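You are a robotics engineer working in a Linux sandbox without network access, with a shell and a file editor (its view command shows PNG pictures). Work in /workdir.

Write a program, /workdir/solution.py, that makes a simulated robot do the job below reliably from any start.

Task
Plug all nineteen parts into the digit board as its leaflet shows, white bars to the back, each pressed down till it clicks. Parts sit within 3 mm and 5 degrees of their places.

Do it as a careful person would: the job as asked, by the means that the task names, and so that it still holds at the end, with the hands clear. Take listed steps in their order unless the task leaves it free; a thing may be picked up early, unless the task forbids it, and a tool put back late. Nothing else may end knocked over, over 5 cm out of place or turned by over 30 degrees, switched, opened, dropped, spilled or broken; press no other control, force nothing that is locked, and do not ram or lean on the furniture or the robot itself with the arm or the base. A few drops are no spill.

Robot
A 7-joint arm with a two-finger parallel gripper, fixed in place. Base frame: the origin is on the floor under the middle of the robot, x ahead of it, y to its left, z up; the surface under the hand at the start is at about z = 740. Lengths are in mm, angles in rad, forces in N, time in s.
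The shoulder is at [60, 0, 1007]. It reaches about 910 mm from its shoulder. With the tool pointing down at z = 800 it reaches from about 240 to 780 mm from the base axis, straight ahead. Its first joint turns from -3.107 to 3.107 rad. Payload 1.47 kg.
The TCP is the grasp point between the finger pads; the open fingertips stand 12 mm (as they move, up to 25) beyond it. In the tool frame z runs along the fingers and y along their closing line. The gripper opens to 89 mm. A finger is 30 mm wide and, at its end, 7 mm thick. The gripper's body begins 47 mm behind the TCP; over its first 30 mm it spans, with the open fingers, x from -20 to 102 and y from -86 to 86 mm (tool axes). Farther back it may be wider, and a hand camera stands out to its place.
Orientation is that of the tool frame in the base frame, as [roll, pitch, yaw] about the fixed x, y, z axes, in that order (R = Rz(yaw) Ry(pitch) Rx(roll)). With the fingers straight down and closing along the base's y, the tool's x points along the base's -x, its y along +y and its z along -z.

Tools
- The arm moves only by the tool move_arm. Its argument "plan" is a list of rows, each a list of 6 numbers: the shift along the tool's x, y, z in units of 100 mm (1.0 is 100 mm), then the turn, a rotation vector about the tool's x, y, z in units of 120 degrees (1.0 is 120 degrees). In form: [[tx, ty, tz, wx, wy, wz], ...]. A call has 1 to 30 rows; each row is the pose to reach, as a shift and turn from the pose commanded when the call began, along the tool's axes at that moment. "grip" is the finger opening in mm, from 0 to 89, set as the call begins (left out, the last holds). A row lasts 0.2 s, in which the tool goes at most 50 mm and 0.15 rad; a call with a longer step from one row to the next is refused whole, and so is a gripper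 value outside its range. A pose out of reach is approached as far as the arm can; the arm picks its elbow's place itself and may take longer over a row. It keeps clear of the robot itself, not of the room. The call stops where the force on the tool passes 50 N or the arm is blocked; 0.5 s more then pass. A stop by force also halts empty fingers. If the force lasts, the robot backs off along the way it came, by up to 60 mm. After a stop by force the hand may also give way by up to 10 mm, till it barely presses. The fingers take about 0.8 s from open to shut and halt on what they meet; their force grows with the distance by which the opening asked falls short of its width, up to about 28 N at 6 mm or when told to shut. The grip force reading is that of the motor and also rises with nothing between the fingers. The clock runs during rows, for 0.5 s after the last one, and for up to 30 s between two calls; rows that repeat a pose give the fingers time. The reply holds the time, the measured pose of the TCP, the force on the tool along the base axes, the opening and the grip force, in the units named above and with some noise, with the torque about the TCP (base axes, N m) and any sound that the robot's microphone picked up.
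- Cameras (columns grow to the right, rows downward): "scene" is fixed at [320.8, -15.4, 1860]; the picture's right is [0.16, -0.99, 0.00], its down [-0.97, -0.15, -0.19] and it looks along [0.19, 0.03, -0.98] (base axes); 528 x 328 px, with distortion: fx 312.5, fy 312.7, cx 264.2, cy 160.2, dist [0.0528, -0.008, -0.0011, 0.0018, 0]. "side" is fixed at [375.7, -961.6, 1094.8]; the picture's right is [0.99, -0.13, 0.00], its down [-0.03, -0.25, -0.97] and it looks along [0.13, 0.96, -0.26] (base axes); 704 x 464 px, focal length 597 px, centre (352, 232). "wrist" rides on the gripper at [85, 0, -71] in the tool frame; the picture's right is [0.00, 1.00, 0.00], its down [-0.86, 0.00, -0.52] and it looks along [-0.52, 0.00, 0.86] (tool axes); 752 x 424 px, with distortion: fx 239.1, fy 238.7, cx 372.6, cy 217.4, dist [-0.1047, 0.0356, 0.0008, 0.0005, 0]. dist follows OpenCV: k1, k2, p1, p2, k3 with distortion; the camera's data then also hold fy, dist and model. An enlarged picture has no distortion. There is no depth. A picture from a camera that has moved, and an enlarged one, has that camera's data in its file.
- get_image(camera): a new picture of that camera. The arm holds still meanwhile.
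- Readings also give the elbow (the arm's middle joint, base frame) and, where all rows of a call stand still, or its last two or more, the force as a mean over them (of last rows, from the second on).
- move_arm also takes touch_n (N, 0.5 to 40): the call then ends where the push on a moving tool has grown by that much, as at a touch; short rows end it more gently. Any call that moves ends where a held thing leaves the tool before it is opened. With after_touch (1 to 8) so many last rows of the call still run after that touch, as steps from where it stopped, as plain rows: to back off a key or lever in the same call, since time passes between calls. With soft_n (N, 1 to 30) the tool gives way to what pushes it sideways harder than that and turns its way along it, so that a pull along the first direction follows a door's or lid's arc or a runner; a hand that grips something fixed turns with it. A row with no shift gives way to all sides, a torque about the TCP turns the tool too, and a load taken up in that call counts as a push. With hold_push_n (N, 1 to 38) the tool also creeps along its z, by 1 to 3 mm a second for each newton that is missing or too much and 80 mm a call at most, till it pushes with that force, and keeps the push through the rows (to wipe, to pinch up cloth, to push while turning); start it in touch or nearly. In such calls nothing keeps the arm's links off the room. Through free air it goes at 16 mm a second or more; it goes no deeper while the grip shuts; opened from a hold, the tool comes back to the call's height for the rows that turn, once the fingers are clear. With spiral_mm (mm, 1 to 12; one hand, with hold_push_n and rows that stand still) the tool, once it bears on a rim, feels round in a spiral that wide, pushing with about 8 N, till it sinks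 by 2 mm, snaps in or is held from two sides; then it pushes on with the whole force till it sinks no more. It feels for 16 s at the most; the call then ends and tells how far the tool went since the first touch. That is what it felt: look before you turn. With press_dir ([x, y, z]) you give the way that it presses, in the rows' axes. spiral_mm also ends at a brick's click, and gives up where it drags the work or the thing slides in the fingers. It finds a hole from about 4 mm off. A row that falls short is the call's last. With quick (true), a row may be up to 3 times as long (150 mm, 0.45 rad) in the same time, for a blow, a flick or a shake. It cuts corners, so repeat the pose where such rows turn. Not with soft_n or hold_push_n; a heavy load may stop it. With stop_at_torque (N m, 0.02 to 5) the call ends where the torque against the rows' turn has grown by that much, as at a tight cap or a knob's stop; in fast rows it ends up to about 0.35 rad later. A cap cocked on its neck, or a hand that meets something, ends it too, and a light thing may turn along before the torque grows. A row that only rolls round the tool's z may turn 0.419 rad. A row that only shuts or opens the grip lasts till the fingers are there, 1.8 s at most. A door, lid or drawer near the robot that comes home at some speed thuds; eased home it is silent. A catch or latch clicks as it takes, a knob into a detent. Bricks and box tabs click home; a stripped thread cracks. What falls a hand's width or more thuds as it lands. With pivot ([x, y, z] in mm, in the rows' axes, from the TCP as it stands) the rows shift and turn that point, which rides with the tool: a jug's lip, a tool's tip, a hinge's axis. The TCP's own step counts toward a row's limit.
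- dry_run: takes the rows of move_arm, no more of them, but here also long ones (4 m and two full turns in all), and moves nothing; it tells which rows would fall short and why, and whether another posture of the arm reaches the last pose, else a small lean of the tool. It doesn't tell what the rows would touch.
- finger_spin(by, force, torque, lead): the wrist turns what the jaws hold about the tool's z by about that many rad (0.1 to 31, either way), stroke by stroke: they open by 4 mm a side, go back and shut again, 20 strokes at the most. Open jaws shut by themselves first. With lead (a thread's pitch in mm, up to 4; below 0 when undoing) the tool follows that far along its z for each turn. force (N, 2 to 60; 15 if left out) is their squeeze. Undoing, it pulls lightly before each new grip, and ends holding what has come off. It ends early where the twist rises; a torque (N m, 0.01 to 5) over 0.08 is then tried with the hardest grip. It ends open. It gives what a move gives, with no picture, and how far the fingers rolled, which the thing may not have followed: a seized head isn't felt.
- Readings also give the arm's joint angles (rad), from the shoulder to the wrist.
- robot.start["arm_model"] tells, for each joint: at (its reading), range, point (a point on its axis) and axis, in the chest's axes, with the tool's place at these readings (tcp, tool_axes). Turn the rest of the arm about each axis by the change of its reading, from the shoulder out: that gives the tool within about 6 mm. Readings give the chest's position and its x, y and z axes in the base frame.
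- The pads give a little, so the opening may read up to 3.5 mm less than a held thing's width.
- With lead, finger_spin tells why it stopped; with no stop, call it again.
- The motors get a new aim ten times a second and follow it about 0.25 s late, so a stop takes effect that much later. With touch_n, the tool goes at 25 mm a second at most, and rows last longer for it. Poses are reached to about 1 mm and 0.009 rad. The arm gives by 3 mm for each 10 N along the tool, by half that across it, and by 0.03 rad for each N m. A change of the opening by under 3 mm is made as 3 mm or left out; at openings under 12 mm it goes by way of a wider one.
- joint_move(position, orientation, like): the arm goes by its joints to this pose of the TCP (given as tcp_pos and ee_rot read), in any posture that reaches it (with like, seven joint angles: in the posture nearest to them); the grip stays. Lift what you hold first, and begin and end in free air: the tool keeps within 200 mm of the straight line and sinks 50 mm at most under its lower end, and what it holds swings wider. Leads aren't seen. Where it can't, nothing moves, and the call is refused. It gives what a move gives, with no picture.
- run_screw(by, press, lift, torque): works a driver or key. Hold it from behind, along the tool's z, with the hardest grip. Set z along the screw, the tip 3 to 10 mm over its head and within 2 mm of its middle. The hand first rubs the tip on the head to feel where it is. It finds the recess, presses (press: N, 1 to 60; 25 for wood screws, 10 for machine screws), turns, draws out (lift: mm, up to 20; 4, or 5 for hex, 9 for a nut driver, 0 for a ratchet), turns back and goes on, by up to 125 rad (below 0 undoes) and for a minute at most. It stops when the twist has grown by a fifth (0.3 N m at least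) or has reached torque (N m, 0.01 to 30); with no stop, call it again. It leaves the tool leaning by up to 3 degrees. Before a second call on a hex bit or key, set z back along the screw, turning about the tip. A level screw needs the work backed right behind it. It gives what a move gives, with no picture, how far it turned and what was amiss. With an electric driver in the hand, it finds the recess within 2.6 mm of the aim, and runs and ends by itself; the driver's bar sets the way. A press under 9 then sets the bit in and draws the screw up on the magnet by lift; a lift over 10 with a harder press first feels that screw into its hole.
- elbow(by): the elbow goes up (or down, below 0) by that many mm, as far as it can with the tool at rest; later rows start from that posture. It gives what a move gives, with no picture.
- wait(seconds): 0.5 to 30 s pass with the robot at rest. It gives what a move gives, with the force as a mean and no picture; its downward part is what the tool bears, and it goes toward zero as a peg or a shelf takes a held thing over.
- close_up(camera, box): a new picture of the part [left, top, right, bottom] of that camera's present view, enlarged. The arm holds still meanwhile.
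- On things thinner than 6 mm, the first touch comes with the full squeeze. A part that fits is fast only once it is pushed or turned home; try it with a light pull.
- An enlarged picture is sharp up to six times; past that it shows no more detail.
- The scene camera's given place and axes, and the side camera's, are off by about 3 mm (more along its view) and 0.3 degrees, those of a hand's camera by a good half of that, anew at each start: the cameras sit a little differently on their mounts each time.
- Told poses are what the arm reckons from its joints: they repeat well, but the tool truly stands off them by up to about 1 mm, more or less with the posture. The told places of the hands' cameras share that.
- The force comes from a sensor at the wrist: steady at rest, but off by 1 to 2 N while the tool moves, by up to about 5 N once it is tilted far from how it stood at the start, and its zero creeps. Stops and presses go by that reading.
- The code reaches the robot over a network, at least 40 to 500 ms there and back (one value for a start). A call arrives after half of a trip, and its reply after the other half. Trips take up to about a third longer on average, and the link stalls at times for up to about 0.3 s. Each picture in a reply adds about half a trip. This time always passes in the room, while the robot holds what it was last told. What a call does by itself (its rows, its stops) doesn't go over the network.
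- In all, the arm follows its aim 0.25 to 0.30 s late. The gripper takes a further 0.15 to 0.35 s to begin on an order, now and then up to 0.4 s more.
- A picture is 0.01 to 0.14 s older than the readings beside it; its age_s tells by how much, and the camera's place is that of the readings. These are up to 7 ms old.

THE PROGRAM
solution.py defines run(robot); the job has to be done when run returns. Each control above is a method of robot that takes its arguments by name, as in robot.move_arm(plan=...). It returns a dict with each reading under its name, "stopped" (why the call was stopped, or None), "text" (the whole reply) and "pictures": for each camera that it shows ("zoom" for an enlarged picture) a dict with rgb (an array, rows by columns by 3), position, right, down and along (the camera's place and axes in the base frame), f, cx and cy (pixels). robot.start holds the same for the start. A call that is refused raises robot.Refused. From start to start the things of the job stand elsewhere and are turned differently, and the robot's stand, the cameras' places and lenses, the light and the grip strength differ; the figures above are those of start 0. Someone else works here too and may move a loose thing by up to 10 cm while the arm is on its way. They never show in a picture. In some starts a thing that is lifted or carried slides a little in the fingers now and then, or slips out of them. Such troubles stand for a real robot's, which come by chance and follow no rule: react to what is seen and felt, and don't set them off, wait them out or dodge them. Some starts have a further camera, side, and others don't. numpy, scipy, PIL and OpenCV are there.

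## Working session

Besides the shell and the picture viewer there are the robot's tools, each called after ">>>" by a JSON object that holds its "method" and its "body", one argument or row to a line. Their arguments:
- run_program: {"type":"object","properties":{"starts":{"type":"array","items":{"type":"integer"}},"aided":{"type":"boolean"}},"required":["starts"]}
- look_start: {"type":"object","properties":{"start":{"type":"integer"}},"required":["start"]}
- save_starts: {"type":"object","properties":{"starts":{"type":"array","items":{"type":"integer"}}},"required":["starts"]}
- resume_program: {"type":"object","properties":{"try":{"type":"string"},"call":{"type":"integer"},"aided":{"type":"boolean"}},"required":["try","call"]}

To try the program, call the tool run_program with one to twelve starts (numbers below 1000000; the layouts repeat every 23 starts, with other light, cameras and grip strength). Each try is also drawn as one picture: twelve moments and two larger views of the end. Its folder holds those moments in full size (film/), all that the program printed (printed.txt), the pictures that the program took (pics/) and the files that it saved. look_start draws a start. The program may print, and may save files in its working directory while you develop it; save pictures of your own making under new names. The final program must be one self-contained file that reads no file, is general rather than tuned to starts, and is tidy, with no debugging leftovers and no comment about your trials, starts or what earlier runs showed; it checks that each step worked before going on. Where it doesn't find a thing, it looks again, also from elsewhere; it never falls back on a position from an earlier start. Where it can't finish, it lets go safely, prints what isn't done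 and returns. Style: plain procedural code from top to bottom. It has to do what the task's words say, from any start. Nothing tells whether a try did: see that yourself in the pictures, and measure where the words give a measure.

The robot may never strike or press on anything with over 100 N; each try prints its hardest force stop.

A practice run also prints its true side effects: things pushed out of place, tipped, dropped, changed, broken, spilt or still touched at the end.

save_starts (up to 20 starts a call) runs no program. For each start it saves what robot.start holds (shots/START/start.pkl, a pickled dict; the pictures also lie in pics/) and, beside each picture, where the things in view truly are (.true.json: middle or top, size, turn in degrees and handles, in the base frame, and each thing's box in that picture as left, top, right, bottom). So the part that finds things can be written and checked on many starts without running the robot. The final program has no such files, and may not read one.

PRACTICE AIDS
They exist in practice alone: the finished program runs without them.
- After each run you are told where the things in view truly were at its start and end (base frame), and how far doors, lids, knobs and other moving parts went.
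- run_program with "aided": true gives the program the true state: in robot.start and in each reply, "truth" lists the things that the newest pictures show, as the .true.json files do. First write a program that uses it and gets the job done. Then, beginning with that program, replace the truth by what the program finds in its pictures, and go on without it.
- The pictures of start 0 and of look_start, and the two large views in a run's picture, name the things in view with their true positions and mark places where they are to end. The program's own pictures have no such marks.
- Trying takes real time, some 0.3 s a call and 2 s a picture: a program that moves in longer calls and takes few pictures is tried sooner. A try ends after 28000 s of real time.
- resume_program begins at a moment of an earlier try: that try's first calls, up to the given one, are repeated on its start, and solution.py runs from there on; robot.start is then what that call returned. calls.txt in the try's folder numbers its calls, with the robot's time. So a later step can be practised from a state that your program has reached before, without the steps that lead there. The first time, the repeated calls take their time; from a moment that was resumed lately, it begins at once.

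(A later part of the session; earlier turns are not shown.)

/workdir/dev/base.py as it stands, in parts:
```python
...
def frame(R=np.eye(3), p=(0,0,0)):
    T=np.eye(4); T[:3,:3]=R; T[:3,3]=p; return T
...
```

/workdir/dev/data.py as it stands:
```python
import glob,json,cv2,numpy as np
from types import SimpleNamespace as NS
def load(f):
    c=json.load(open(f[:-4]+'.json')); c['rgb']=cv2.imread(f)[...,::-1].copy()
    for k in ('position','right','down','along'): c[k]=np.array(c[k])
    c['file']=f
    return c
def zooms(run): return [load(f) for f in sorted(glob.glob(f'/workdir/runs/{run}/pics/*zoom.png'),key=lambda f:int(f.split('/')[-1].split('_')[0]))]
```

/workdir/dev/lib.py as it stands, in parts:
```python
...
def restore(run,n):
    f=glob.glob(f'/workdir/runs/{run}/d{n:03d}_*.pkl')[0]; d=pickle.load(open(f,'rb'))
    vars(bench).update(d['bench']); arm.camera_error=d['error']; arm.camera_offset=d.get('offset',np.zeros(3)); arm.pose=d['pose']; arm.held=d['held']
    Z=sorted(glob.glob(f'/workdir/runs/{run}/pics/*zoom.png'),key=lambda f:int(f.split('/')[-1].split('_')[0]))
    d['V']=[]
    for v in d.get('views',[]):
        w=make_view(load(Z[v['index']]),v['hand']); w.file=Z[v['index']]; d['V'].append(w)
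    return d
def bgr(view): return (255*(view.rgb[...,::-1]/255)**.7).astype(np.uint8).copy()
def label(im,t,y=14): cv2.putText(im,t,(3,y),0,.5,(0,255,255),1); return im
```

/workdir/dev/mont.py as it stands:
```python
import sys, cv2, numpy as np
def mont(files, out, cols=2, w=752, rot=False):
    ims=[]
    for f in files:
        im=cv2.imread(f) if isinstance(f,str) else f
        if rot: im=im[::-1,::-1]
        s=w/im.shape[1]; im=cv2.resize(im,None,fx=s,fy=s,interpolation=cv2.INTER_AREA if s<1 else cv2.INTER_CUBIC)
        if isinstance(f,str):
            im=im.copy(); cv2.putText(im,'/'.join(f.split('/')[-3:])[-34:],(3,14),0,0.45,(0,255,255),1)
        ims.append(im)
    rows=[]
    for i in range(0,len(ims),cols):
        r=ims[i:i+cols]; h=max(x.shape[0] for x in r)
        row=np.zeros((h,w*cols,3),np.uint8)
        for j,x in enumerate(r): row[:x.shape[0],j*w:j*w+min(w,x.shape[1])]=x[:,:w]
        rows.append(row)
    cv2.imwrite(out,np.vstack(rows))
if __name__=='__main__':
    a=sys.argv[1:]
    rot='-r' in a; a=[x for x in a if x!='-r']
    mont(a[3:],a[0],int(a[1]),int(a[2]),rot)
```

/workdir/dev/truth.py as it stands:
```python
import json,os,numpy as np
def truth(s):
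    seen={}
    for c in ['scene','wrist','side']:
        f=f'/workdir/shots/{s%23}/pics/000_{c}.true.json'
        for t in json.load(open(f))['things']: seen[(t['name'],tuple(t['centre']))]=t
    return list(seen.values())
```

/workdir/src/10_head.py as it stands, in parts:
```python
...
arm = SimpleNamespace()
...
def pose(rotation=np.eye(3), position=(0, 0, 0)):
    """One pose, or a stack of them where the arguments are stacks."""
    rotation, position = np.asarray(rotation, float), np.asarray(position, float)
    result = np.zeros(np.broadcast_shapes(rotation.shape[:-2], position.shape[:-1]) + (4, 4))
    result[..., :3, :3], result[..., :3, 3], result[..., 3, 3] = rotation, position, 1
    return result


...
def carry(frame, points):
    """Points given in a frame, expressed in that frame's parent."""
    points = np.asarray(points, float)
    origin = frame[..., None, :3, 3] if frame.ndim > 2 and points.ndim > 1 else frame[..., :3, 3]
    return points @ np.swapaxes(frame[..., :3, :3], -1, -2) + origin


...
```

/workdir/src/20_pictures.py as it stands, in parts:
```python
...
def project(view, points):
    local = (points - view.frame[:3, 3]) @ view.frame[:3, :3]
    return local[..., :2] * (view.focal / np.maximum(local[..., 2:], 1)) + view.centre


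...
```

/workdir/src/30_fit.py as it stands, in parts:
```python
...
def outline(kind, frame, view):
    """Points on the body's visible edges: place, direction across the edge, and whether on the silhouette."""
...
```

```bash
cd /workdir; cat > dev/log.py <<'E'
import sys,re
for run in sys.argv[1:]:
    print('#####',run); last=None; rep=0
    for l in open(f'/workdir/runs/{run}/printed.txt'):
        l=l.rstrip()
        if any(k in l for k in ('SHORT','REFUSED','wall start')) and not ('SHORT' in l and 0): continue
        l=re.sub(r'\s+',' ',l).replace('[ ','[').replace(' ]',']').replace('Trying again with the','TRY').strip()
        if l.startswith('touch 2.5'): h=float(re.findall(r'-?[\d.]+',l)[3])-4; continue
        if l.startswith('press'): l=f"press h{h:.1f} "+' '.join(l.split()[1:3]+l.split()[-1:])
        if l.startswith('close'): l=re.sub(r'\[[^\]]*\]$','',l); l=re.sub(r'(\d)\.\d*(?=[ \]].* q\d.\d\d up)',r'\1',l) if 0 else l; l=re.sub(r' \[[^\]]*\] q\S+ ->','',l)
        if l.startswith('held'):
            m=re.findall(r'\[([^\]]*)\]',l); a=[float(x) for x in m[0].split()]; r=[float(x) for x in m[1].split()]; q=[float(x) for x in m[2].split()]
            l=f"{l.split()[1]} held {a[0]:.1f} {a[1]:.1f} {a[2]:.1f} r{r[1]:.1f} q{q[0]:.2f}/{max(q[1:]):.2f}"
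        if l.startswith('stands True'): continue
        if l.startswith('touch'): l='touch'+l.split()[1]+' '+re.findall(r'-?[\d.]+',l)[3]
        if l.startswith('survey'): l=l[:150]
        print(('\n' if l.startswith(('==','TRY','close','survey','END','board','While','Not')) else ' | ')+l,end='')
    print()
E
python3 dev/log.py 018_start5 | cut -c1-330
```

```text
##### 018_start5

board [589.11 -139.9 762.62] -0.07 [-1.96 -0.1 0.32] [0.73 0.36 -0.7] [155.81 140. 129.06]
== display [0. -118.] t=21.3 call 12 pic 6 wall 32 | Trying another viewpoint: no clear way was found. | Trying another viewpoint: no clear way was found. | Trying another viewpoint: no clear way was found.
survey d1 13 2 2 7 dis2.1 dec2.3 bei2.1 bei2.0 bei1.9 bei2.0 bei1.9 bei1.9 bei2.1 gre2.1 gre2.2 gre2.2 gre2.2 blu2.2 blu2.1 blu2.2 blu2.0 red2.1 bla2.
close d2 2v display [720.5 -517.4 762.1] q2.00 up[-0. -0. 1.] 
close d3 3v display [720.1 -517.3 761.7] q2.06 up[-0.01 0.03 1.]  | plan d4 stage cost 7.4 (1.3) w44 o53.0 lean 46/45 over 11.4 [344. -319. 753.]
close d5 2v display [344.3 -319.1 761.1] q2.16 up[0.02 0.04 1.]  | plan d6 plug cost 0.7 (0.6) w44 o53.0 lean 7/5 over 0.8 | d7 held -1.2 0.1 0.5 r-0.2 q1.47/1.45 | d8 held 0.2 -0.0 -0.4 r0.0 q1.50/1.43 | stands False d9 [0.31 0.63 -0.05 0.71 6.88]
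TRY display part: the part doesn't seem to stand in its sockets.
close d10 2v display [588.7 -258. 773.6] q2.08 up[-0. -0. 1.]  | press h2.3 25 0.58 True | STOP stopped in row 3: the held thing left the tool; the commanded pose is now the measured one [584.5, -256.3, 820.6] [-0.1, 0.2, -0.7]
== decoder [0. 22.] t=297.3 call 108 pic 31 wall 1008
close d11 2v decoder [426.2 197.2 762.6] q2.23 up[0. -0. 1.]  | plan d12 plug cost 0.7 (0.6) w42 o51.0 lean 5/5 over 0.3 | d13 held -2.5 0.3 -1.4 r-0.5 q1.75/1.79 | touch6 9.43 | d14 held 0.0 -0.0 0.0 r0.0 q1.88/1.83 | d15 held -0.1 -0.3 0.4 r0.0 q1.88/1.82 | press h2.2 25 0.88 True
== beige [84. -46.] t=387.9 call 142 pic 38 wall 1093
close d17 2v beige [737.6 -272. 747.5] q2.19 up[-1. 0.08 0.05]  | plan d18 plug cost 2.9 (1.7) w32 o41.0 lean 32/55 over 8.1 | d19 held 4.0 0.2 -1.1 r-13.1 q1.51/1.61 | touch6 10.29 | d20 held 1.6 -0.5 -4.4 r-6.7 q1.35/1.53 | touch6 5.07 | d21 held 0.6 0.2 -0.1 r-0.0 q1.71/1.63 | stands False d22 [0.71 0.06 1.55 -1.01 9.08]
TRY beige part: the part doesn't seem to stand in its sockets.
close d23 2v beige [672.5 -185.9 771.8] q1.00 up[-0.14 0.03 0.99] 
close d24 3v beige None | Trying another viewpoint: no clear way was found.
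survey d25 14 2 2 7 bei2.2 bei2.1 bei1.9 bei1.9 bei2.0 bei2.1 gre2.1 gre2.2 gre2.2 gre2.2 blu2.2 blu2.2 blu2.2 blu2.0 red2.1 bla2.0 bei2.0 bla1.5 bla1
close d26 2v beige [761.2 -372.1 745.6] q2.19 up[-1. 0. -0.]  | plan d27 stage cost 8.5 (2.3) w32 o41.0 lean 50/50 over 22.5 [350. -314. 746.]
close d28 2v beige [364.7 -166.4 745.6] q2.15 up[-1. -0. -0.]  | plan d29 plug cost 3.7 (1.5) w32 o41.0 lean 30/60 over 7.9 | d30 held 0.1 -0.1 -4.1 r1.3 q1.56/1.60
TRY beige part: the part sits too badly in the fingers.
close d31 2v beige [426.7 -59.4 745.6] q2.11 up[-1. -0. 0.]  | plan d32 plug cost 3.8 (1.6) w32 o41.0 lean 30/60 over 7.9
TRY beige part: the part isn't where it was.
close d33 2v beige [426.4 -59.3 745.6] q2.12 up[-1. -0. 0.]  | plan d34 plug cost 5.6 (2.0) w32 o41.0 lean 45/45 over 6.7 | d35 held 4.2 -0.3 -0.2 r-6.0 q1.24/1.27 | touch6 8.73 | d36 held 0.1 -0.0 0.6 r-0.0 q1.29/1.26 | touch6 9.07 | d37 held 0.4 0.1 0.4 r-0.1 q1.26/1.23 | touch6 8.83 | d38 held 1.9 0.2 -0.7 r0.5 q1.25/1.30 | t
TRY beige part: the pins don't find the sockets.
While clearing the hand: a pose is out of reach.
close d39 2v beige [413.8 -247.9 745.6] q2.14 up[-1. 0. 0.]  | plan d40 plug cost 3.0 (1.8) w32 o41.0 lean 35/55 over 8.1 | d41 held -0.9 0.9 -0.3 r-0.1 q1.58/1.56 | d42 held 0.2 -1.0 -4.5 r0.6 q1.56/1.65 | press h2.3 25 0.88 True
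== beige [56. -46.] t=937.7 call 334 pic 85 wall 1724
close d44 2v beige [754.8 -187.2 745.6] q2.19 up[-1. 0. -0.]  | plan d45 stage cost 7.0 (0.9) w32 o41.0 lean 15/15 over 10.9 [405. -222. 746.] | touch3 0.22
close d46 2v beige [403.7 -230.5 745.6] q2.11 up[-1. 0. -0.]  | plan d47 plug cost 3.2 (1.9) w32 o41.0 lean 40/50 over 6.9 | d48 held -0.9 0.4 -3.7 r0.9 q1.59/1.64 | d49 held 0.3 -0.4 0.1 r0.0 q1.77/1.71 | press h2.1 25 0.68 True
== beige [28. -46.] t=1068.2 call 382 pic 94 wall 1860
close d51 2v beige [696.3 -321.2 745.6] q2.15 up[-1. 0. -0.]  | plan none
TRY beige part: no grasp fits.
close d53 2v beige [696.3 -321.2 745.6] q2.03 up[1. -0. -0.] 
close d54 3v beige [696.3 -321.4 745.6] q2.08 up[1. -0. -0.]  | plan none
TRY beige part: no grasp fits.
close d56 2v beige [341.2 -320.5 745.6] q2.16 up[-1. -0. -0.]  | plan d57 plug cost 3.2 (2.0) w32 o41.0 lean 40/50 over 6.9 | d58 held -0.6 -0.2 -4.0 r0.8 q1.61/1.64 | d59 held -0.3 0.2 -0.0 r0.0 q1.74/1.69 | press h2.3 25 0.98 True
== beige [0. -46.] t=1179.7 call 422 pic 105 wall 1986
close d61 2v beige [332. -184.6 745.6] q2.16 up[-1. 0. -0.]  | plan d62 plug cost 6.1 (2.3) w32 o41.0 lean 35/55 over 8.1 | d63 held 3.2 0.5 2.3 r-3.5 q1.12/1.40 | touch6 6.04 | d64 held 0.1 -0.2 -1.2 r-0.0 q1.35/1.31 | touch6 6.18 | d65 held -0.1 -0.3 0.6 r-0.0 q1.39/1.38 | touch6 6.13 | d66 held -0.0 -0.1 0.3 r-0.0 q1.38/1.32 
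TRY beige part: the pins don't find the sockets.
close d67 2v beige [308.5 -490.5 745.6] q2.13 up[-1. -0. 0.]  | plan d68 plug cost 3.7 (2.6) w32 o41.0 lean 35/55 over 8.1 | SLIP 22.4 [311.8 -445.2 885.1]
TRY beige part: the part slipped. | Trying another viewpoint: no clear way was found. | Trying another viewpoint: no clear way was found. | Trying another viewpoint: no clear way was found.
survey d69 13 2 2 7 bei2.0 gre2.1 gre2.2 gre2.2 gre2.3 blu2.2 blu2.1 blu2.2 blu2.0 red2.1 bla2.1 bei2.1 bei2.1 bei2.1 bla1.3
close d70 2v beige [342.7 -459.9 745.6] q2.19 up[1. 0. -0.]  | plan d71 plug cost 2.7 (1.6) w32 o41.0 lean 30/60 over 7.9 | d72 held -0.1 -0.3 -7.3 r-3.8 q1.36/1.51
TRY beige part: the part sits too badly in the fingers.
close d73 2v beige [371.4 -215.7 745.6] q2.11 up[-1. -0. 0.]  | plan d74 plug cost 3.3 (2.2) w32 o41.0 lean 30/60 over 7.9
TRY beige part: the part isn't where it was.
close d75 2v beige [328.8 161. 745.6] q2.14 up[-1. -0. -0.]  | plan d76 plug cost 2.6 (1.5) w32 o41.0 lean 30/60 over 7.9 | d77 held -0.8 -0.6 -0.1 r-0.3 q1.57/1.55 | d78 held 1.2 0.8 -3.6 r1.3 q1.54/1.55 | press h2.4 25 0.78 True
== beige [-28. -46.] t=1649.0 call 583 pic 141 wall 2524
close d80 2v beige [696.5 -321.1 747.3] q2.09 up[-0.99 0.14 0.01]  | plan none
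TRY beige part: no grasp fits.
close d82 2v beige [696.3 -321.2 745.6] q2.03 up[1. -0. -0.] 
close d83 3v beige [696.4 -321.5 745.6] q2.08 up[1. -0. -0.]  | plan d84 stage cost 15.5 (8.9) w38.0 o47.0 lean 5/5 over 29.0 [334. 154. 746.] | touch4 14.97
TRY beige part: the fingers met something on the way down.
close d85 2v beige [389.4 -319.1 745.6] q2.17 up[-1. 0. -0.]  | plan d86 plug cost 2.7 (1.6) w32 o41.0 lean 30/60 over 7.9 | d87 held 0.3 -0.1 -4.0 r1.0 q1.50/1.54 | d88 held -0.1 0.2 -0.1 r0.0 q1.64/1.58 | press h2.4 25 1.08 True
== beige [-56. -46.] t=1780.3 call 631 pic 153 wall 2678
close d90 2v beige None | Trying another viewpoint: no clear way was found.
survey d91 14 2 2 7 bei2.0 gre2.1 gre2.2 gre2.2 gre2.2 blu2.2 blu2.1 blu2.2 blu2.0 red2.1 bla2.1 bei2.1 bla1.2 bla1.1
close d92 2v beige [696.4 -321.6 745.2] q2.09 up[-1. 0.1 -0.01]  | plan none
TRY beige part: no grasp fits.
close d94 2v beige [314.1 -270.4 745.6] q2.18 up[-1. -0. 0.]  | plan d95 plug cost 3.1 (2.0) w32 o41.0 lean 30/60 over 7.9 | d96 held 0.0 0.2 -6.3 r0.8 q1.41/1.52 | d97 held 0.2 -0.4 0.1 r0.0 q1.67/1.59 | press h2.4 25 0.98 True
== beige [-84. -46.] t=1991.2 call 702 pic 177 wall 2935
close d99 2v beige [696.4 -321.2 745.6] q2.11 up[-1. 0. 0.]  | plan none
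TRY beige part: no grasp fits.
close d101 2v beige [696.7 -321.4 745.] q2.04 up[1. -0.04 -0.08] 
close d102 3v beige [696.3 -321.3 745.6] q2.05 up[-1. 0. -0.]  | plan none
TRY beige part: no grasp fits.
close d104 2v beige [696.5 -321.8 744.8] q2.04 up[-1. 0.09 0.01] 
close d105 3v beige [696.5 -321.7 745.6] q2.06 up[-1. 0. 0.]  | plan d106 stage cost 15.0 (8.7) w38.0 o43.0 lean 5/5 over 29.0 [394. -314. 746.] | touch3 0.2
close d107 2v beige [386.7 -321. 745.6] q2.20 up[-1. -0. -0.]  | plan d108 plug cost 2.9 (1.6) w32 o41.0 lean 30/60 over 7.9 | d109 held 0.1 0.5 -5.4 r0.7 q1.38/1.58 | d110 held 0.2 -0.4 0.3 r-0.1 q1.66/1.57 | press h2.4 25 0.78 True
== green [63. 84.] t=2151.2 call 763 pic 192 wall 3096
close d112 2v green [735.8 -43.7 747.6] q2.21 up[-1. 0. 0.]  | plan d113 stage cost 6.7 (0.6) w32 o41.0 lean 10/10 over 9.9 [382. -286. 748.]
close d114 2v green [371.9 -290.1 747.6] q2.14 up[-1. -0. 0.]  | plan d115 plug cost 2.6 (1.4) w32 o41.0 lean 40/50 over 6.4 | d116 held 0.9 -0.1 -4.3 r-5.7 q1.21/1.73 | touch6 7.9 | d117 held 0.3 0.1 0.0 r-0.0 q1.80/1.74 | stands False d118 [0.6 0. -1.17 -0.13 0.96]
TRY green part: the part doesn't seem to stand in its sockets.
close d119 2v green [677.8 -52.2 771.8] q2.13 up[0.99 -0.03 0.1]  | plan d120 stage cost 6.5 (0.5) w32 o41.0 lean 2/5 over 9.9 [377. -281. 748.] | touch3 1.4
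close d121 2v green [373.4 -290.6 747.6] q2.20 up[1. 0. 0.]  | plan d122 plug cost 2.5 (1.3) w32 o41.0 lean 40/50 over 6.4 | d123 held -0.6 -0.1 -4.4 r5.5 q1.30/1.73 | touch6 7.42 | d124 held -1.1 -0.0 0.1 r0.0 q1.79/1.74 | stands False d125 [0.6 0. -1. -0.21 0.98]
TRY green part: the part doesn't seem to stand in its sockets.
close d126 2v green [681.4 -56.5 771.4] q1.83 up[-0.98 0.01 0.21] 
close d127 3v green [680.3 -56.4 772.] q2.05 up[-1. 0.01 0.09] 
close d128 4v green [680.4 -56.4 772.] q1.98 up[-0.99 -0. 0.1]  | plan d129 stage cost 6.5 (0.5) w32 o41.0 lean 1/5 over 11.4 [377. -281. 748.] | touch3 1.34
close d130 2v green [373.2 -289.8 747.6] q2.18 up[-1. -0. -0.]  | plan d131 plug cost 2.4 (1.3) w32 o41.0 lean 40/50 over 6.4 | d132 held 1.0 0.2 -3.3 r-6.0 q1.30/1.75 | touch6 7.58 | d133 held 0.4 -0.2 -0.0 r0.1 q1.80/1.74 | stands False d134 [0.45 0. -1.32 -0.15 1.03]
TRY green part: the part doesn't seem to stand in its sockets.
close d135 2v green [681.4 -56.5 772.1] q2.08 up[-0.99 0.01 0.11]  | plan d136 stage cost 6.5 (0.5) w32 o41.0 lean 1/5 over 11.4 [377. -281. 748.] | touch3 1.75
close d137 2v green [372.8 -289.5 747.6] q2.22 up[-1. 0. 0.]  | plan d138 plug cost 2.5 (1.3) w32 o41.0 lean 40/50 over 6.4 | d139 held 1.4 0.1 -3.7 r-5.8 q1.23/1.74 | touch6 7.67 | d140 held 0.1 0.1 0.0 r0.0 q1.81/1.75 | stands False d141 [0.48 0. -1.45 0.05 0.99]
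TRY green part: the part doesn't seem to stand in its sockets.
close d142 2v green [674.8 -55.8 772.] q2.14 up[-1. 0.02 0.08]  | plan d143 stage cost 6.5 (0.5) w32 o41.0 lean 1/5 over 11.4 [390. -206. 748.] | touch3 1.55
close d144 2v green [383.9 82.6 747.6] q2.16 up[-1. -0. 0.]  | plan d145 plug cost 2.5 (1.3) w32 o41.0 lean 40/50 over 6.4 | d146 held 0.6 0.1 -3.1 r-5.7 q1.47/1.74 | touch6 7.4 | d147 held 0.1 0.1 -0.2 r0.0 q1.81/1.75 | stands False d148 [0.65 0.01 -1.55 0.78 8.99]
TRY green part: the part doesn't seem to stand in its sockets.
close d149 2v green [669.9 -55.4 772.2] q1.95 up[-1. -0.02 0.02] 
close d150 3v green [670.2 -55.4 772.1] q2.11 up[-1. 0. 0.06]  | plan d151 stage cost 6.5 (0.5) w32 o41.0 lean 3/0 over 9.5 [392. -312. 748.] | touch3 1.46
close d152 2v green [387.5 -320.5 747.6] q2.21 up[-1. 0. -0.]  | plan d153 plug cost 2.5 (1.3) w32 o41.0 lean 40/50 over 6.4 | d154 held 0.9 0.1 -3.7 r-5.7 q1.25/1.74 | touch6 7.15 | d155 held 0.0 -0.1 -0.2 r-0.0 q1.82/1.75 | stands False d156 [0.5 0. -1.18 0.11 1.]
TRY green part: the part doesn't seem to stand in its sockets.
close d157 2v green [673.5 -56.4 771.6] q2.08 up[1. -0. 0.]  | solution.py:1598: RuntimeWarning: invalid value encountered in arccos | print(f" plan d{_N['n']} {'plug' if r.plugs else 'stage'} cost {r.cost:.1f} ({g.cost:.1f}) w{g.width} o{g.opening} lean {np.degrees(np.arccos(-g.tool[2,2])):.0f}/{np.degrees(np.arccos(-t[2,2])):.
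close d159 2v green [386.9 -319.9 747.6] q2.21 up[1. 0. -0.]  | plan d160 plug cost 2.6 (1.4) w32 o41.0 lean 40/50 over 6.4 | d161 held -2.4 0.2 -5.3 r6.4 q1.28/1.72 | touch6 7.91 | d162 held 0.1 -0.4 -0.2 r0.0 q1.79/1.74 | stands False d163 [0.56 0. -1.24 -0.08 1.01]
TRY green part: the part doesn't seem to stand in its sockets.
close d164 2v green [676.9 -56.5 772.1] q2.13 up[0.99 -0.02 0.1]  | plan d165 stage cost 6.5 (0.5) w32 o41.0 lean 1/5 over 10.0 [392. -312. 748.] | touch3 1.45
close d166 2v green [388.2 -320.4 747.6] q2.19 up[1. 0. 0.]  | plan d167 plug cost 2.5 (1.3) w32 o41.0 lean 40/50 over 6.4 | d168 held -1.0 0.0 -3.3 r6.1 q1.43/1.73 | touch6 8.1 | d169 held 0.1 -0.1 0.0 r-0.1 q1.79/1.73 | touch6 8.26 | d170 held -0.7 -0.1 -0.1 r-0.2 q1.78/1.74 | d171 held 0.3 0.3 -0.3 r0.0 q1.81/1.76 | press h2.
== green [21. 84.] t=3092.1 call 1116 pic 269 wall 4294
close d173 2v green [738.5 15. 747.6] q2.11 up[-1. -0. 0.]  | plan d174 stage cost 6.6 (0.5) w32 o41.0 lean 5/5 over 9.9 [392. -312. 748.]
close d175 2v green [388. -320.1 747.6] q2.19 up[-1. 0. -0.]  | plan d176 plug cost 2.4 (1.3) w32 o41.0 lean 40/50 over 6.4 | d177 held 1.5 0.1 -3.0 r-6.0 q1.44/1.74 | touch6 8.21 | d178 held 0.3 0.3 -0.5 r-0.1 q1.80/1.74 | touch6 7.79 | d179 held -0.3 -0.3 -0.0 r0.0 q1.81/1.75 | press h-1.0 25 -1.12 False | press h-1.0 34 -1.22
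TRY green part: the part didn't click home.
survey d181 14 2 2 6 gre2.2 blu2.2 blu2.1 blu2.2 blu2.0 red2.2 bla2.0 gre2.2 gre2.0 bla1.3 bla1.2 bla1.1 bla1.0
close d182 2v green [610.7 -56. 771.6] q2.18 up[-1. 0. 0.]  | plan d183 stage cost 6.5 (0.5) w32 o41.0 lean 0/0 over 11.0 [380. -298. 748.]
close d184 2v green [388.3 -214.5 747.6] q2.26 up[-1. 0. 0.]  | plan d185 plug cost 2.4 (1.3) w32 o41.0 lean 40/50 over 6.4 | d186 held 3.8 0.2 -5.5 r-6.7 q1.22/1.72 | touch6 7.76 | d187 held 0.7 0.1 -0.1 r-0.2 q1.81/1.74 | stands False d188 [0.51 0.23 -1.38 0.89 8.99]
TRY green part: the part doesn't seem to stand in its sockets.
close d189 2v green [627.9 -56.1 776.1] q2.10 up[-0.8 -0.02 0.6]  | plan d190 plug cost 1.7 (1.1) w32 o41.0 lean 23/30 over 1.6 | ['heard: pop'] | d191 held 0.3 0.1 -2.6 r6.8 q1.30/1.37 | d192 held 18.5 1.9 10.5 r0.5 q1.45/1.50 | d193 held 0.3 -0.4 -0.1 r-0.1 q1.72/1.68
TRY green part: the part sits too badly in the fingers.
close d194 2v green [418.1 96.1 747.6] q2.16 up[-1. -0. 0.]  | plan d195 stage cost 7.7 (0.9) w32 o41.0 lean 5/5 over 12.7 [336. -165. 748.]
close d196 2v green [455.3 100.1 747.6] q2.25 up[-1. -0. 0.]  | plan d197 plug cost 3.1 (1.3) w32 o41.0 lean 35/55 over 4.4 | d198 held 0.2 0.1 -6.2 r4.8 q1.43/1.62
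TRY green part: the part sits too badly in the fingers.
close d199 2v green [409. 100.8 748.5] q2.25 up[1. 0. 0.03]  | plan d200 stage cost 6.5 (0.5) w32 o41.0 lean 2/nan over 11.0 [403. 92. 748.] | touch3 1.08
close d201 2v green [817.6 -394.6 747.6] q2.13 up[-1. -0. 0.]  | plan none
TRY green part: no grasp fits.
close d203 2v green [817.4 -394.6 747.6] q2.11 up[-1. -0. 0.]  | plan none
TRY green part: no grasp fits.
close d205 2v green [371.6 -305.9 747.6] q2.26 up[-1. 0. -0.]  | plan d206 plug cost 2.5 (1.3) w32 o41.0 lean 40/50 over 6.4 | d207 held 0.8 0.0 -4.5 r-5.6 q1.21/1.72 | touch6 7.22 | d208 held 0.4 0.0 -0.3 r0.1 q1.83/1.74 | stands False d209 [0.59 0. -1.51 0.02 1.04]
TRY green part: the part doesn't seem to stand in its sockets.
close d210 2v green None | OVER BUDGET
END 10 {'calls': 1034, 'pics': 331, 'n': 210, 't': 3808.6} {'viewpoints': 18, 'travel': 34, 'photograph': 8, 'find_board': 3, 'read_survey': 138, 'read_close_ups': 65, 'plan_move': 101, 'measure_held': 32, 'stands_at': 1} wall 5310.468164920807 1798386538.2020776
```

```bash
cd /workdir; python3 dev/log.py 018_start6 | cut -c1-330 | awk '/no grasp/{n++; if(n>4) next} /plan none/{if(n>4) next} {print}'
```

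```text
##### 018_start6

board [589.37 109.82 763.63] 0.06 [-1.07 1.06 -0.18] [-0.59 0.71 -2.08] [146.78 140. 121.71]
== display [0. -118.] t=17.4 call 12 pic 6 wall 22 | Trying another viewpoint: no clear way was found. | Trying another viewpoint: no clear way was found. | Trying another viewpoint: no clear way was found.
survey d1 13 2 1 8 dis2.2 dec2.2 bei2.1 bei2.0 bei2.2 bei1.9 bei2.2 bei2.0 bei2.1 gre2.2 gre2.1 gre2.0 gre1.9 blu2.2 blu2.1 blu2.1 blu2.2 red2.1 bla2.
close d2 2v display [750.7 -272.4 763.1] q2.06 up[-0. -0. 1.]  | plan d3 plug cost 1.5 (1.3) w62 o71.0 lean 20/20 over 0.5 | d4 held -1.1 0.4 -2.5 r-0.2 q1.29/1.41 | d5 held 0.6 0.6 0.4 r0.1 q1.45/1.40 | press h1.8 25 0.47 True
== decoder [-0. 22.] t=145.0 call 83 pic 25 wall 919
close d7 2v decoder [407.1 174.1 763.6] q2.30 up[-0. 0. 1.]  | plan d8 plug cost 0.7 (0.6) w42 o51.0 lean 5/5 over 0.3
TRY decoder part: the part isn't where it was.
close d9 2v decoder [407.2 173.8 763.6] q2.20 up[-0. 0. 1.]  | plan d10 plug cost 1.1 (1.0) w58 o67.0 lean 5/5 over 0.3 | d11 held -0.1 -0.8 -1.2 r0.1 q1.77/1.80 | d12 held 0.3 0.1 0.3 r-0.1 q1.83/1.78 | press h1.7 25 0.17 True
== beige [84. -46.] t=245.8 call 122 pic 34 wall 1026
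close d14 2v beige [346.4 52.7 748.] q2.21 up[-1. -0. -0.01]  | plan d15 plug cost 6.6 (3.9) w32 o41.0 lean 55/35 over 4.4 | d16 held 0.2 0.5 1.1 r0.1 q1.39/1.37 | touch6 7.17 | d17 held 2.9 -0.3 -2.1 r7.4 q1.33/1.45 | touch5 -8.33
TRY beige part: something is in the way on the board. | touch3 1.06
survey d18 14 2 2 6 bei2.1 bei2.1 bei2.0 bei2.1 bei2.1 bei2.1 gre2.2 gre2.2 gre2.1 gre2.0 blu2.3 blu2.2 blu2.3 blu2.2 red2.2 bla1.8 bei2.1 bla1.4 bla1
close d19 2v beige [615.7 -270.4 746.6] q2.18 up[1. -0. -0.]  | plan d20 plug cost 3.1 (2.1) w32 o41.0 lean 35/55 over 8.1 | d21 held -0.1 0.4 -3.1 r-0.7 q1.68/1.71 | d22 held -0.5 -0.7 0.1 r-0.0 q1.73/1.67 | press h1.6 25 0.27 True
== beige [56. -46.] t=477.6 call 212 pic 59 wall 1279
close d24 2v beige [368.3 65.2 748.2] q2.08 up[-1. 0.08 0.04]  | plan d25 stage cost 6.8 (0.8) w32 o41.0 lean 9/5 over 9.9 [389. 178. 747.] | touch3 3.2
close d26 2v beige [333.8 324.9 746.6] q2.18 up[-1. 0. -0.]  | plan d27 plug cost 3.7 (2.0) w32 o41.0 lean 35/55 over 8.1 | d28 held 0.6 -0.1 -3.1 r0.5 q1.64/1.66 | d29 held 0.2 -0.1 0.0 r0.0 q1.74/1.68 | press h1.6 25 0.27 True
== beige [28. -46.] t=596.5 call 262 pic 68 wall 1411
close d31 2v beige [816.8 -207. 746.6] q2.20 up[-1. -0. 0.]  | plan d32 plug cost 3.4 (1.7) w32 o41.0 lean 35/55 over 8.1 | d33 held 0.3 0.1 -2.8 r-0.5 q1.66/1.68 | d34 held 0.5 -0.3 -0.0 r-0.1 q1.77/1.71 | press h1.5 25 0.27 True
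== beige [-0. -46.] t=666.8 call 293 pic 74 wall 1493
close d36 2v beige [542.2 -265.5 746.6] q2.16 up[-1. -0. 0.]  | plan d37 plug cost 2.6 (1.6) w32 o41.0 lean 30/60 over 7.9 | d38 held 0.7 -0.2 -4.1 r0.6 q1.61/1.64 | d39 held 0.5 0.1 0.2 r-0.1 q1.66/1.61 | press h1.5 25 0.17 True
== beige [-28. -46.] t=739.8 call 323 pic 80 wall 1579
close d41 2v beige [464. -270.2 746.6] q2.17 up[-1. -0. 0.]  | plan d42 plug cost 3.5 (1.9) w32 o41.0 lean 30/60 over 7.9
TRY beige part: no clear way was found.
close d43 2v beige [366.2 -260.4 746.6] q2.20 up[1. -0. -0.]  | plan d44 stage cost 6.7 (0.7) w32 o41.0 lean 5/5 over 9.8 [391. -108. 747.]
close d45 2v beige [388.7 -99.6 746.6] q2.22 up[1. -0. 0.]  | plan d46 plug cost 3.6 (2.0) w32 o41.0 lean 30/60 over 7.9 | d47 held -0.5 -0.1 -2.3 r0.0 q1.65/1.71 | d48 held -0.5 0.2 0.2 r-0.0 q1.75/1.70 | press h1.5 25 0.17 True
== beige [-56. -46.] t=915.1 call 392 pic 92 wall 1786
close d50 2v beige [389.7 168. 746.6] q2.18 up[-1. -0. 0.]  | plan d51 plug cost 4.5 (1.7) w32 o41.0 lean 30/60 over 7.9 | d52 held 0.6 -0.4 -4.5 r0.8 q1.58/1.61 | d53 held 0.1 -0.1 -0.1 r0.1 q1.69/1.66 | press h1.5 25 0.37 True
== beige [-84. -46.] t=991.5 call 423 pic 98 wall 1872
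close d55 2v beige [333.6 -175.7 748.1] q2.15 up[-1. -0.01 -0.01]  | plan d56 stage cost 6.8 (0.7) w32 o41.0 lean 11/10 over 11.4 [374. -107. 747.] | touch3 1.43
close d57 2v beige [374.5 -117.9 748.6] q2.15 up[-1. 0. 0.]  | plan d58 plug cost 5.1 (2.2) w32 o41.0 lean 55/35 over 5.2 | d59 held 3.1 0.6 -2.4 r7.5 q1.29/1.46 | d60 held -1.6 -0.1 -0.1 r8.9 q1.43/1.45 | d61 held 0.1 0.0 -0.4 r-0.0 q1.50/1.45 | touch6 4.25 | d62 held -0.5 0.2 -0.1 r-0.0 q1.59/1.58 | touch6 4.38 | d63 held -1.0
TRY beige part: the pins don't find the sockets. | touch3 2.4
close d64 2v beige [368.5 65.3 747.9] q2.14 up[1. -0.01 0.]  | plan d65 stage cost 7.3 (0.7) w32 o41.0 lean 10/10 over 10.1 [389. 178. 747.] | touch3 1.5
close d66 2v beige [389.6 166.8 746.6] q2.20 up[1. -0. 0.]  | plan d67 stage cost 7.3 (0.6) w32 o41.0 lean 0/0 over 9.5 [389. 178. 747.]
close d68 2v beige [389.5 167.6 746.6] q2.17 up[1. -0. 0.]  | plan d69 stage cost 6.9 (0.7) w32 o41.0 lean 5/5 over 9.8 [336. 211. 747.]
close d70 2v beige [328.1 214.9 746.6] q2.13 up[1. -0. -0.]  | plan d71 plug cost 5.6 (2.7) w32 o41.0 lean 55/35 over 5.3 | d72 held 0.1 0.0 -0.5 r-0.0 q1.52/1.46 | d73 held -0.2 -0.8 0.8 r-0.0 q1.55/1.49 | press h1.7 25 0.17 True
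== green [63. 84.] t=1353.1 call 571 pic 124 wall 2292
close d75 2v green [725.9 20.7 748.6] q2.23 up[1. 0. 0.]  | plan d76 stage cost 6.6 (0.6) w32 o41.0 lean 5/5 over 14.4 [388. 208. 749.] | touch3 0.11
close d77 2v green [397.6 307.9 749.5] q2.19 up[1. 0.04 -0.01]  | plan d78 plug cost 2.6 (1.4) w32 o41.0 lean 41/50 over 5.8 | d79 held -3.0 1.0 -3.1 r7.4 q1.52/1.71 | touch6 7.39 | d80 held -0.4 -1.1 0.2 r-0.1 q1.82/1.74 | stands False d81 [0.47 0. -0.41 -0.05 0.96]
TRY green part: the part doesn't seem to stand in its sockets.
close d82 2v green [676.8 194.7 772.5] q2.13 up[-1. -0. 0.08]  | plan d83 stage cost 6.5 (0.5) w32 o41.0 lean 0/5 over 10.0 [392. 296. 749.]
close d84 2v green [486.2 289.2 756.7] q2.13 up[-0.75 -0. 0.66]  | plan d85 plug cost 1.3 (1.1) w32 o41.0 lean 34/15 over 1.2 | d86 held -1.2 -0.2 -3.0 r-2.9 q1.66/1.73 | d87 held -0.2 0.1 -0.1 r-0.0 q1.81/1.76 | press h1.8 25 0.27 True
== green [21. 84.] t=1558.4 call 660 pic 142 wall 2538
close d89 2v green [796.8 391.7 748.6] q2.25 up[-1. 0. -0.]  | plan none
TRY green part: no grasp fits.
close d91 2v green [796.7 391.6 748.6] q2.25 up[-1. 0. -0.]  | plan none
TRY green part: no grasp fits.
close d93 2v green [389.3 305.5 748.6] q2.22 up[-1. -0. -0.]  | plan d94 plug cost 2.5 (1.3) w32 o41.0 lean 40/50 over 6.4 | d95 held 1.9 -0.7 -3.0 r-6.9 q1.56/1.73 | touch6 8.01 | d96 held 0.6 -0.3 -0.0 r-0.2 q1.78/1.72 | touch6 7.9 | d97 held -0.3 0.7 0.0 r0.0 q1.82/1.76 | press h-1.5 25 -1.93 False | press h-1.5 34 -2.33 Fals
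TRY green part: the part didn't click home. | Trying another viewpoint: no clear way was found.
survey d99 14 2 2 6 gre2.2 blu2.2 blu2.2 blu2.2 blu2.2 red2.1 bla2.0 gre2.2 gre2.1 bla1.4 bla1.3 bla1.2 bla1.1
close d100 2v green [606. 193.4 772.6] q2.18 up[-1. -0. -0.]  | solution.py:1598: RuntimeWarning: invalid value encountered in arccos | print(f" plan d{_N['n']} {'plug' if r.plugs else 'stage'} cost {r.cost:.1f} ({g.cost:.1f}) w{g.width} o{g.opening} lean {np.degrees(np.arccos(-g.tool[2,2])):.0f}/{np.degrees(np.arccos(-t[2,2])):
close d102 2v green [389.6 198.2 748.6] q2.22 up[1. -0. 0.]  | plan d103 plug cost 2.7 (1.4) w32 o41.0 lean 40/50 over 6.4 | d104 held -1.5 -0.5 -3.0 r6.4 q1.59/1.73 | touch6 8.38 | d105 held -0.5 0.8 -0.2 r0.1 q1.80/1.75 | touch6 7.91 | d106 held -0.8 0.1 -0.4 r-0.3 q1.81/1.75 | press h-1.8 25 -1.73 False | press h-1.8 34 -1.73
TRY green part: the part didn't click home. | Trying another viewpoint: no clear way was found.
survey d108 14 2 2 7 gre2.2 blu2.3 blu2.2 blu2.2 blu2.2 red2.1 bla2.1 gre2.2 gre2.1 bla1.4 bla1.1
close d109 2v green [601.8 196. 772.6] q2.23 up[-1. 0. 0.]  | plan d110 stage cost 6.5 (0.5) w32 o41.0 lean 0/0 over 11.0 [394. 192. 749.]
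close d111 2v green [374.1 305.9 748.6] q2.22 up[-1. -0. -0.]  | plan d112 plug cost 2.5 (1.3) w32 o41.0 lean 40/50 over 6.4 | d113 held 2.3 0.1 -2.9 r-6.7 q1.59/1.72 | touch6 7.85 | d114 held 0.6 -0.3 -0.5 r-0.1 q1.80/1.74 | press h-1.7 25 -1.73 False | press h-1.7 34 -2.23 False | STOP stopped in row 4: the held thing left the
TRY green part: the part didn't click home. | Trying another viewpoint: no clear way was found.
survey d116 14 2 2 5 gre2.2 blu2.2 blu2.2 blu2.2 blu2.2 red2.1 bla2.0 gre2.2 gre2.1 bla1.5 bla1.3 bla1.1
close d117 2v green [605.6 192.7 772.6] q2.17 up[-1. 0. 0.]  | plan d118 stage cost 6.5 (0.5) w32 o41.0 lean 0/0 over 11.0 [377. 297. 749.] | touch3 0.2
close d119 2v green [388.8 200.9 750.] q2.19 up[-1. -0.04 -0.03]  | plan d120 plug cost 2.6 (1.4) w32 o41.0 lean 42/50 over 6.4 | d121 held 3.5 -0.2 -3.4 r-6.7 q1.42/1.67 | touch6 7.77 | d122 held 0.2 -0.0 0.0 r-0.0 q1.82/1.74 | stands False d123 [0.7 0.26 -1.03 0.88 2.98]
TRY green part: the part doesn't seem to stand in its sockets.
close d124 2v green [618.5 209.8 772.6] q2.20 up[-1. -0. 0.]  | plan d125 stage cost 7.8 (1.7) w32 o41.0 lean 10/10 over 25.0 [388. 208. 749.] | touch3 0.2
close d126 2v green [389. 198. 748.6] q2.21 up[-1. 0. 0.]  | plan d127 plug cost 2.7 (1.4) w32 o41.0 lean 40/50 over 6.4 | d128 held 1.8 -0.1 -3.1 r-6.8 q1.44/1.73 | touch6 8.5 | d129 held 0.3 0.2 0.1 r-0.0 q1.78/1.74 | touch6 8.47 | d130 held 0.2 -1.6 -0.1 r0.1 q1.77/1.74 | touch6 8.45 | d131 held -0.0 1.2 -0.1 r-0.0 q1.80/1.74
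TRY green part: the pins don't find the sockets.
While clearing the hand: no clear way was found.
While clearing the hand: no clear way was found.
While clearing the hand: no clear way was found.
While clearing the hand: no clear way was found.
While clearing the hand: no clear way was found.
While clearing the hand: no clear way was found. | SLIP 88.4 [495.9 64.8 979.4]
TRY green part: the part slipped. | Trying another viewpoint: no clear way was found. | Trying another viewpoint: no clear way was found. | Trying another viewpoint: no clear way was found.
survey d132 13 2 2 6 gre2.2 blu2.2 blu2.2 blu2.2 blu2.1 red2.1 bla1.8 gre2.1 gre2.2 bla1.2
close d133 2v green [350.1 269. 748.6] q2.18 up[-1. 0. 0.]  | plan d134 plug cost 5.0 (2.6) w32 o41.0 lean 35/55 over 8.2 | d135 held -0.1 -0.2 -0.3 r-0.1 q1.81/1.75 | d136 held -0.1 0.2 -0.2 r0.0 q1.81/1.75 | press h1.5 25 0.37 True
== green [-21. 84.] t=2664.7 call 1089 pic 252 wall 4030
close d138 2v green [375.7 309.8 748.6] q2.24 up[-1. -0. -0.]  | plan d139 plug cost 1.9 (1.5) w32 o41.0 lean 30/60 over 2.2 | d140 held 0.4 -0.6 -3.6 r0.8 q1.65/1.71 | d141 held 0.5 0.3 0.2 r0.0 q1.79/1.73 | press h1.5 25 0.27 True
== green [-63. 84.] t=2734.6 call 1120 pic 258 wall 4142
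close d143 2v green [796.8 391.6 748.6] q2.25 up[-1. 0. -0.]  | plan none
TRY green part: no grasp fits.
close d145 2v green [796.8 391.6 748.6] q2.11 up[-1. -0. -0.]  | plan none
TRY green part: no grasp fits.
close d147 2v green [796.8 391.6 748.6] q2.14 up[-1. -0. -0.]  | plan none
Not done: the green part at (-63, 84) on the board.
== blue [63. 138.] t=3057.7 call 1241 pic 318 wall 4662
close d203 2v blue [734.7 152.3 746.6] q2.23 up[-1. -0. -0.]  | plan d204 stage cost 7.8 (1.7) w32 o37.0 lean 15/15 over 4.2 [373. 237. 747.]
close d205 2v blue [485.1 464.1 746.6] q2.22 up[-1. -0. -0.]  | plan d206 stage cost 6.6 (0.6) w32 o41.0 lean 0/0 over 9.5 [395. 134. 747.]
close d207 2v blue [387.9 140.9 746.6] q2.14 up[-1. 0. -0.]  | plan d208 plug cost 4.0 (1.9) w32 o41.0 lean 45/45 over 6.7 | d209 held 0.9 0.1 -2.7 r-3.1 q1.51/1.73 | d210 held -0.4 -0.2 0.2 r0.2 q1.79/1.75 | press h1.8 25 0.27 True
== blue [21. 138.] t=3240.2 call 1307 pic 330 wall 4917 | OVER BUDGET
END 13 {'calls': 979, 'pics': 331, 'n': 211, 't': 3245.4} {'viewpoints': 20, 'travel': 37, 'photograph': 8, 'find_board': 3, 'read_survey': 188, 'read_close_ups': 40, 'plan_move': 129, 'measure_held': 26, 'stands_at': 1} wall 4925.366392612457 1798386115.5526288
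```

```bash
cd /workdir/dev; cat > h7.py <<'E'
from lib import *
ims=[]
for spec in sys.argv[1:]:
  run,_,ns=spec.partition(':')
  for n in map(int,ns.split(',')):
    d=restore(run,n); v=d['V'][0]; h=arm.held; new=h.frame
    S=3; big=SimpleNamespace(**vars(v)); big.rgb=cv2.resize(v.rgb,None,fx=S,fy=S,interpolation=cv2.INTER_CUBIC).clip(0,255); big.focal=v.focal*S; big.centre=(v.centre+.5)*S-.5; big.screens=[]
    im=bgr(big)
    for f,col in ((arm.pose@d['old'],(0,0,255)),(arm.pose@new,(0,255,0))):
        pts,ac,outer=outline(h.kind,f,big)
        for p in project(big,carry(f,pts)): cv2.circle(im,tuple((p*16).round().astype(int)),24,col,-1,cv2.LINE_AA,4)
    c=project(big,carry(arm.pose@new,[0,0,10.])); im=cv2.getRectSubPix(im,(740,560),(float(c[0]),float(c[1])))
    print(n,v.focal,v.centre,'cam in part',carry(np.linalg.inv(arm.pose@d['old']),v.frame[:3,3]),'pose gap',(np.linalg.inv(arm.pose)@v.frame)[:3,3])
    ims.append(label(im.copy(),f'{run[4:]} {n}'))
mont(ims,'/tmp/o.png',2,740)
E
OMP_NUM_THREADS=1 python3 h7.py 018_start5:116,87 018_start6:95,38
```

```text
116 742.7 [378.3  78.1] cam in part [-22.17  -0.78 133.47] pose gap [ 84.88   0.78 -71.73]
87 749.3 [378.3  81.8] cam in part [-44.22  -0.64 128.2 ] pose gap [ 85.12   0.64 -71.8 ]
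95 749.3 [385.   88.5] cam in part [-23.11   0.34 133.6 ] pose gap [ 85.35  -0.34 -72.71]
38 749.3 [385.   88.5] cam in part [-44.88   0.33 129.05] pose gap [ 85.12  -0.33 -72.68]
```

View /tmp/o.png

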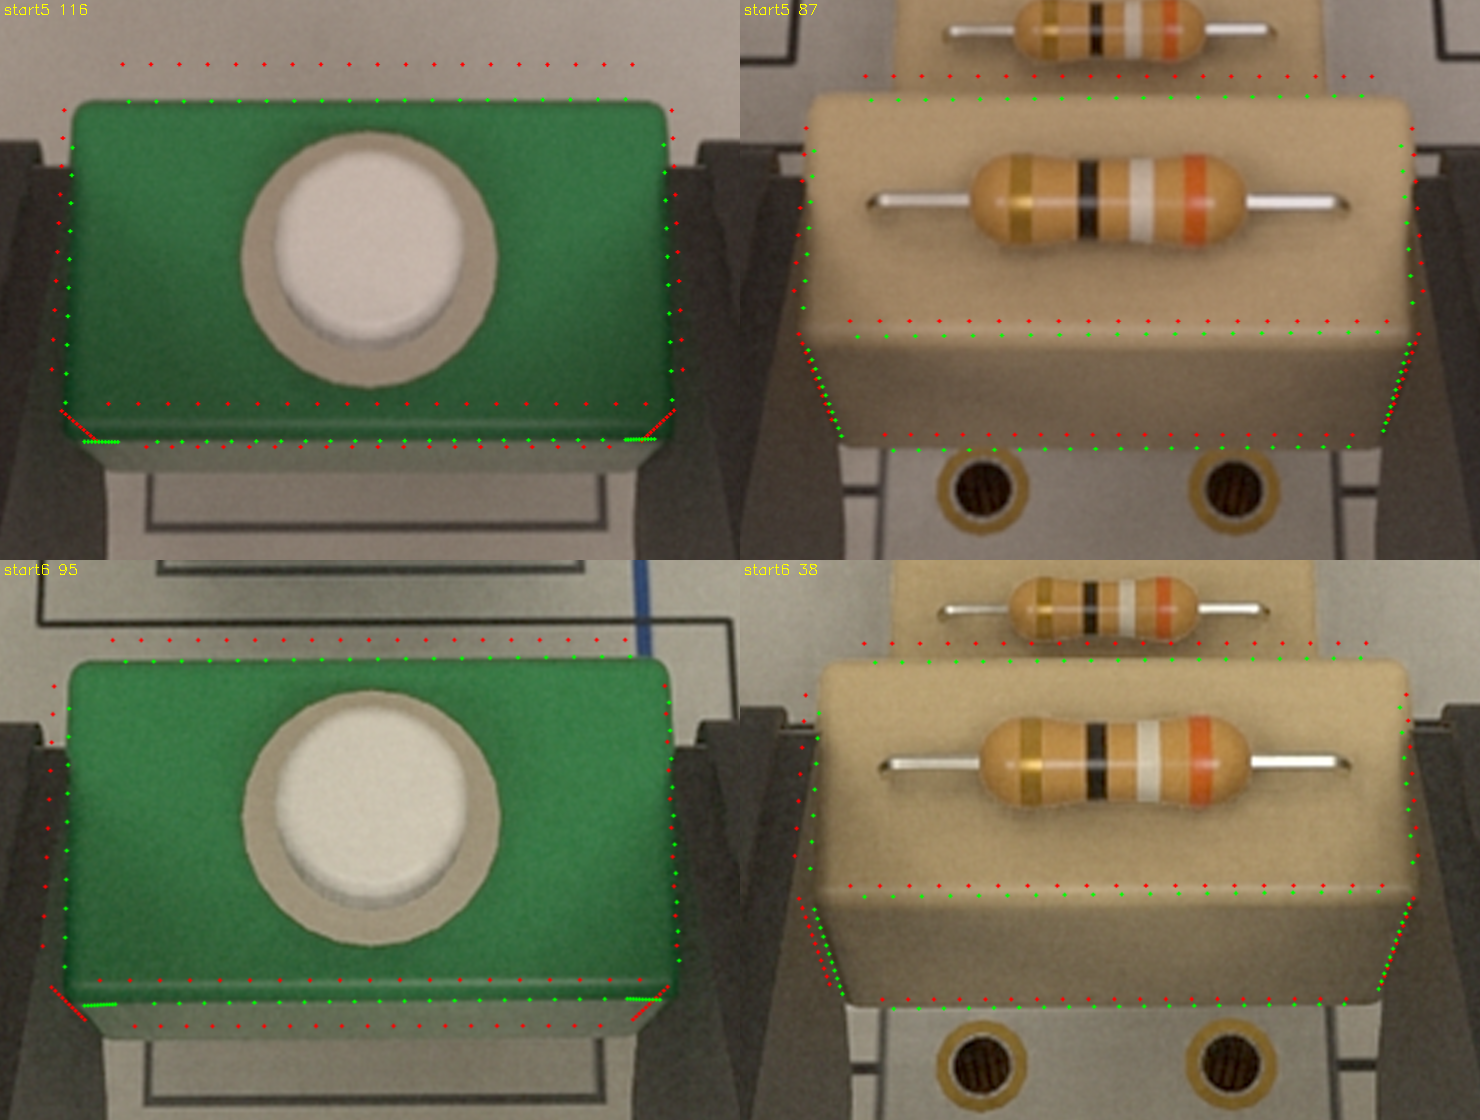

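```bash
cd /workdir/dev; sed -i "s/mont(ims,'\/tmp\/o.png',2,740)/mont(ims,'\/tmp\/o.png',2 if len(ims)<5 else 4,740 if len(ims)<5 else 400)/; s/(740,560)/(800,700)/" h7.py; OMP_NUM_THREADS=1 python3 h7.py 018_start0:62,75,79,84,30,31,65 018_start5:19,20,35,63,72,96,198 018_start6:16,59 >/dev/null
```

```text
(no output)
```

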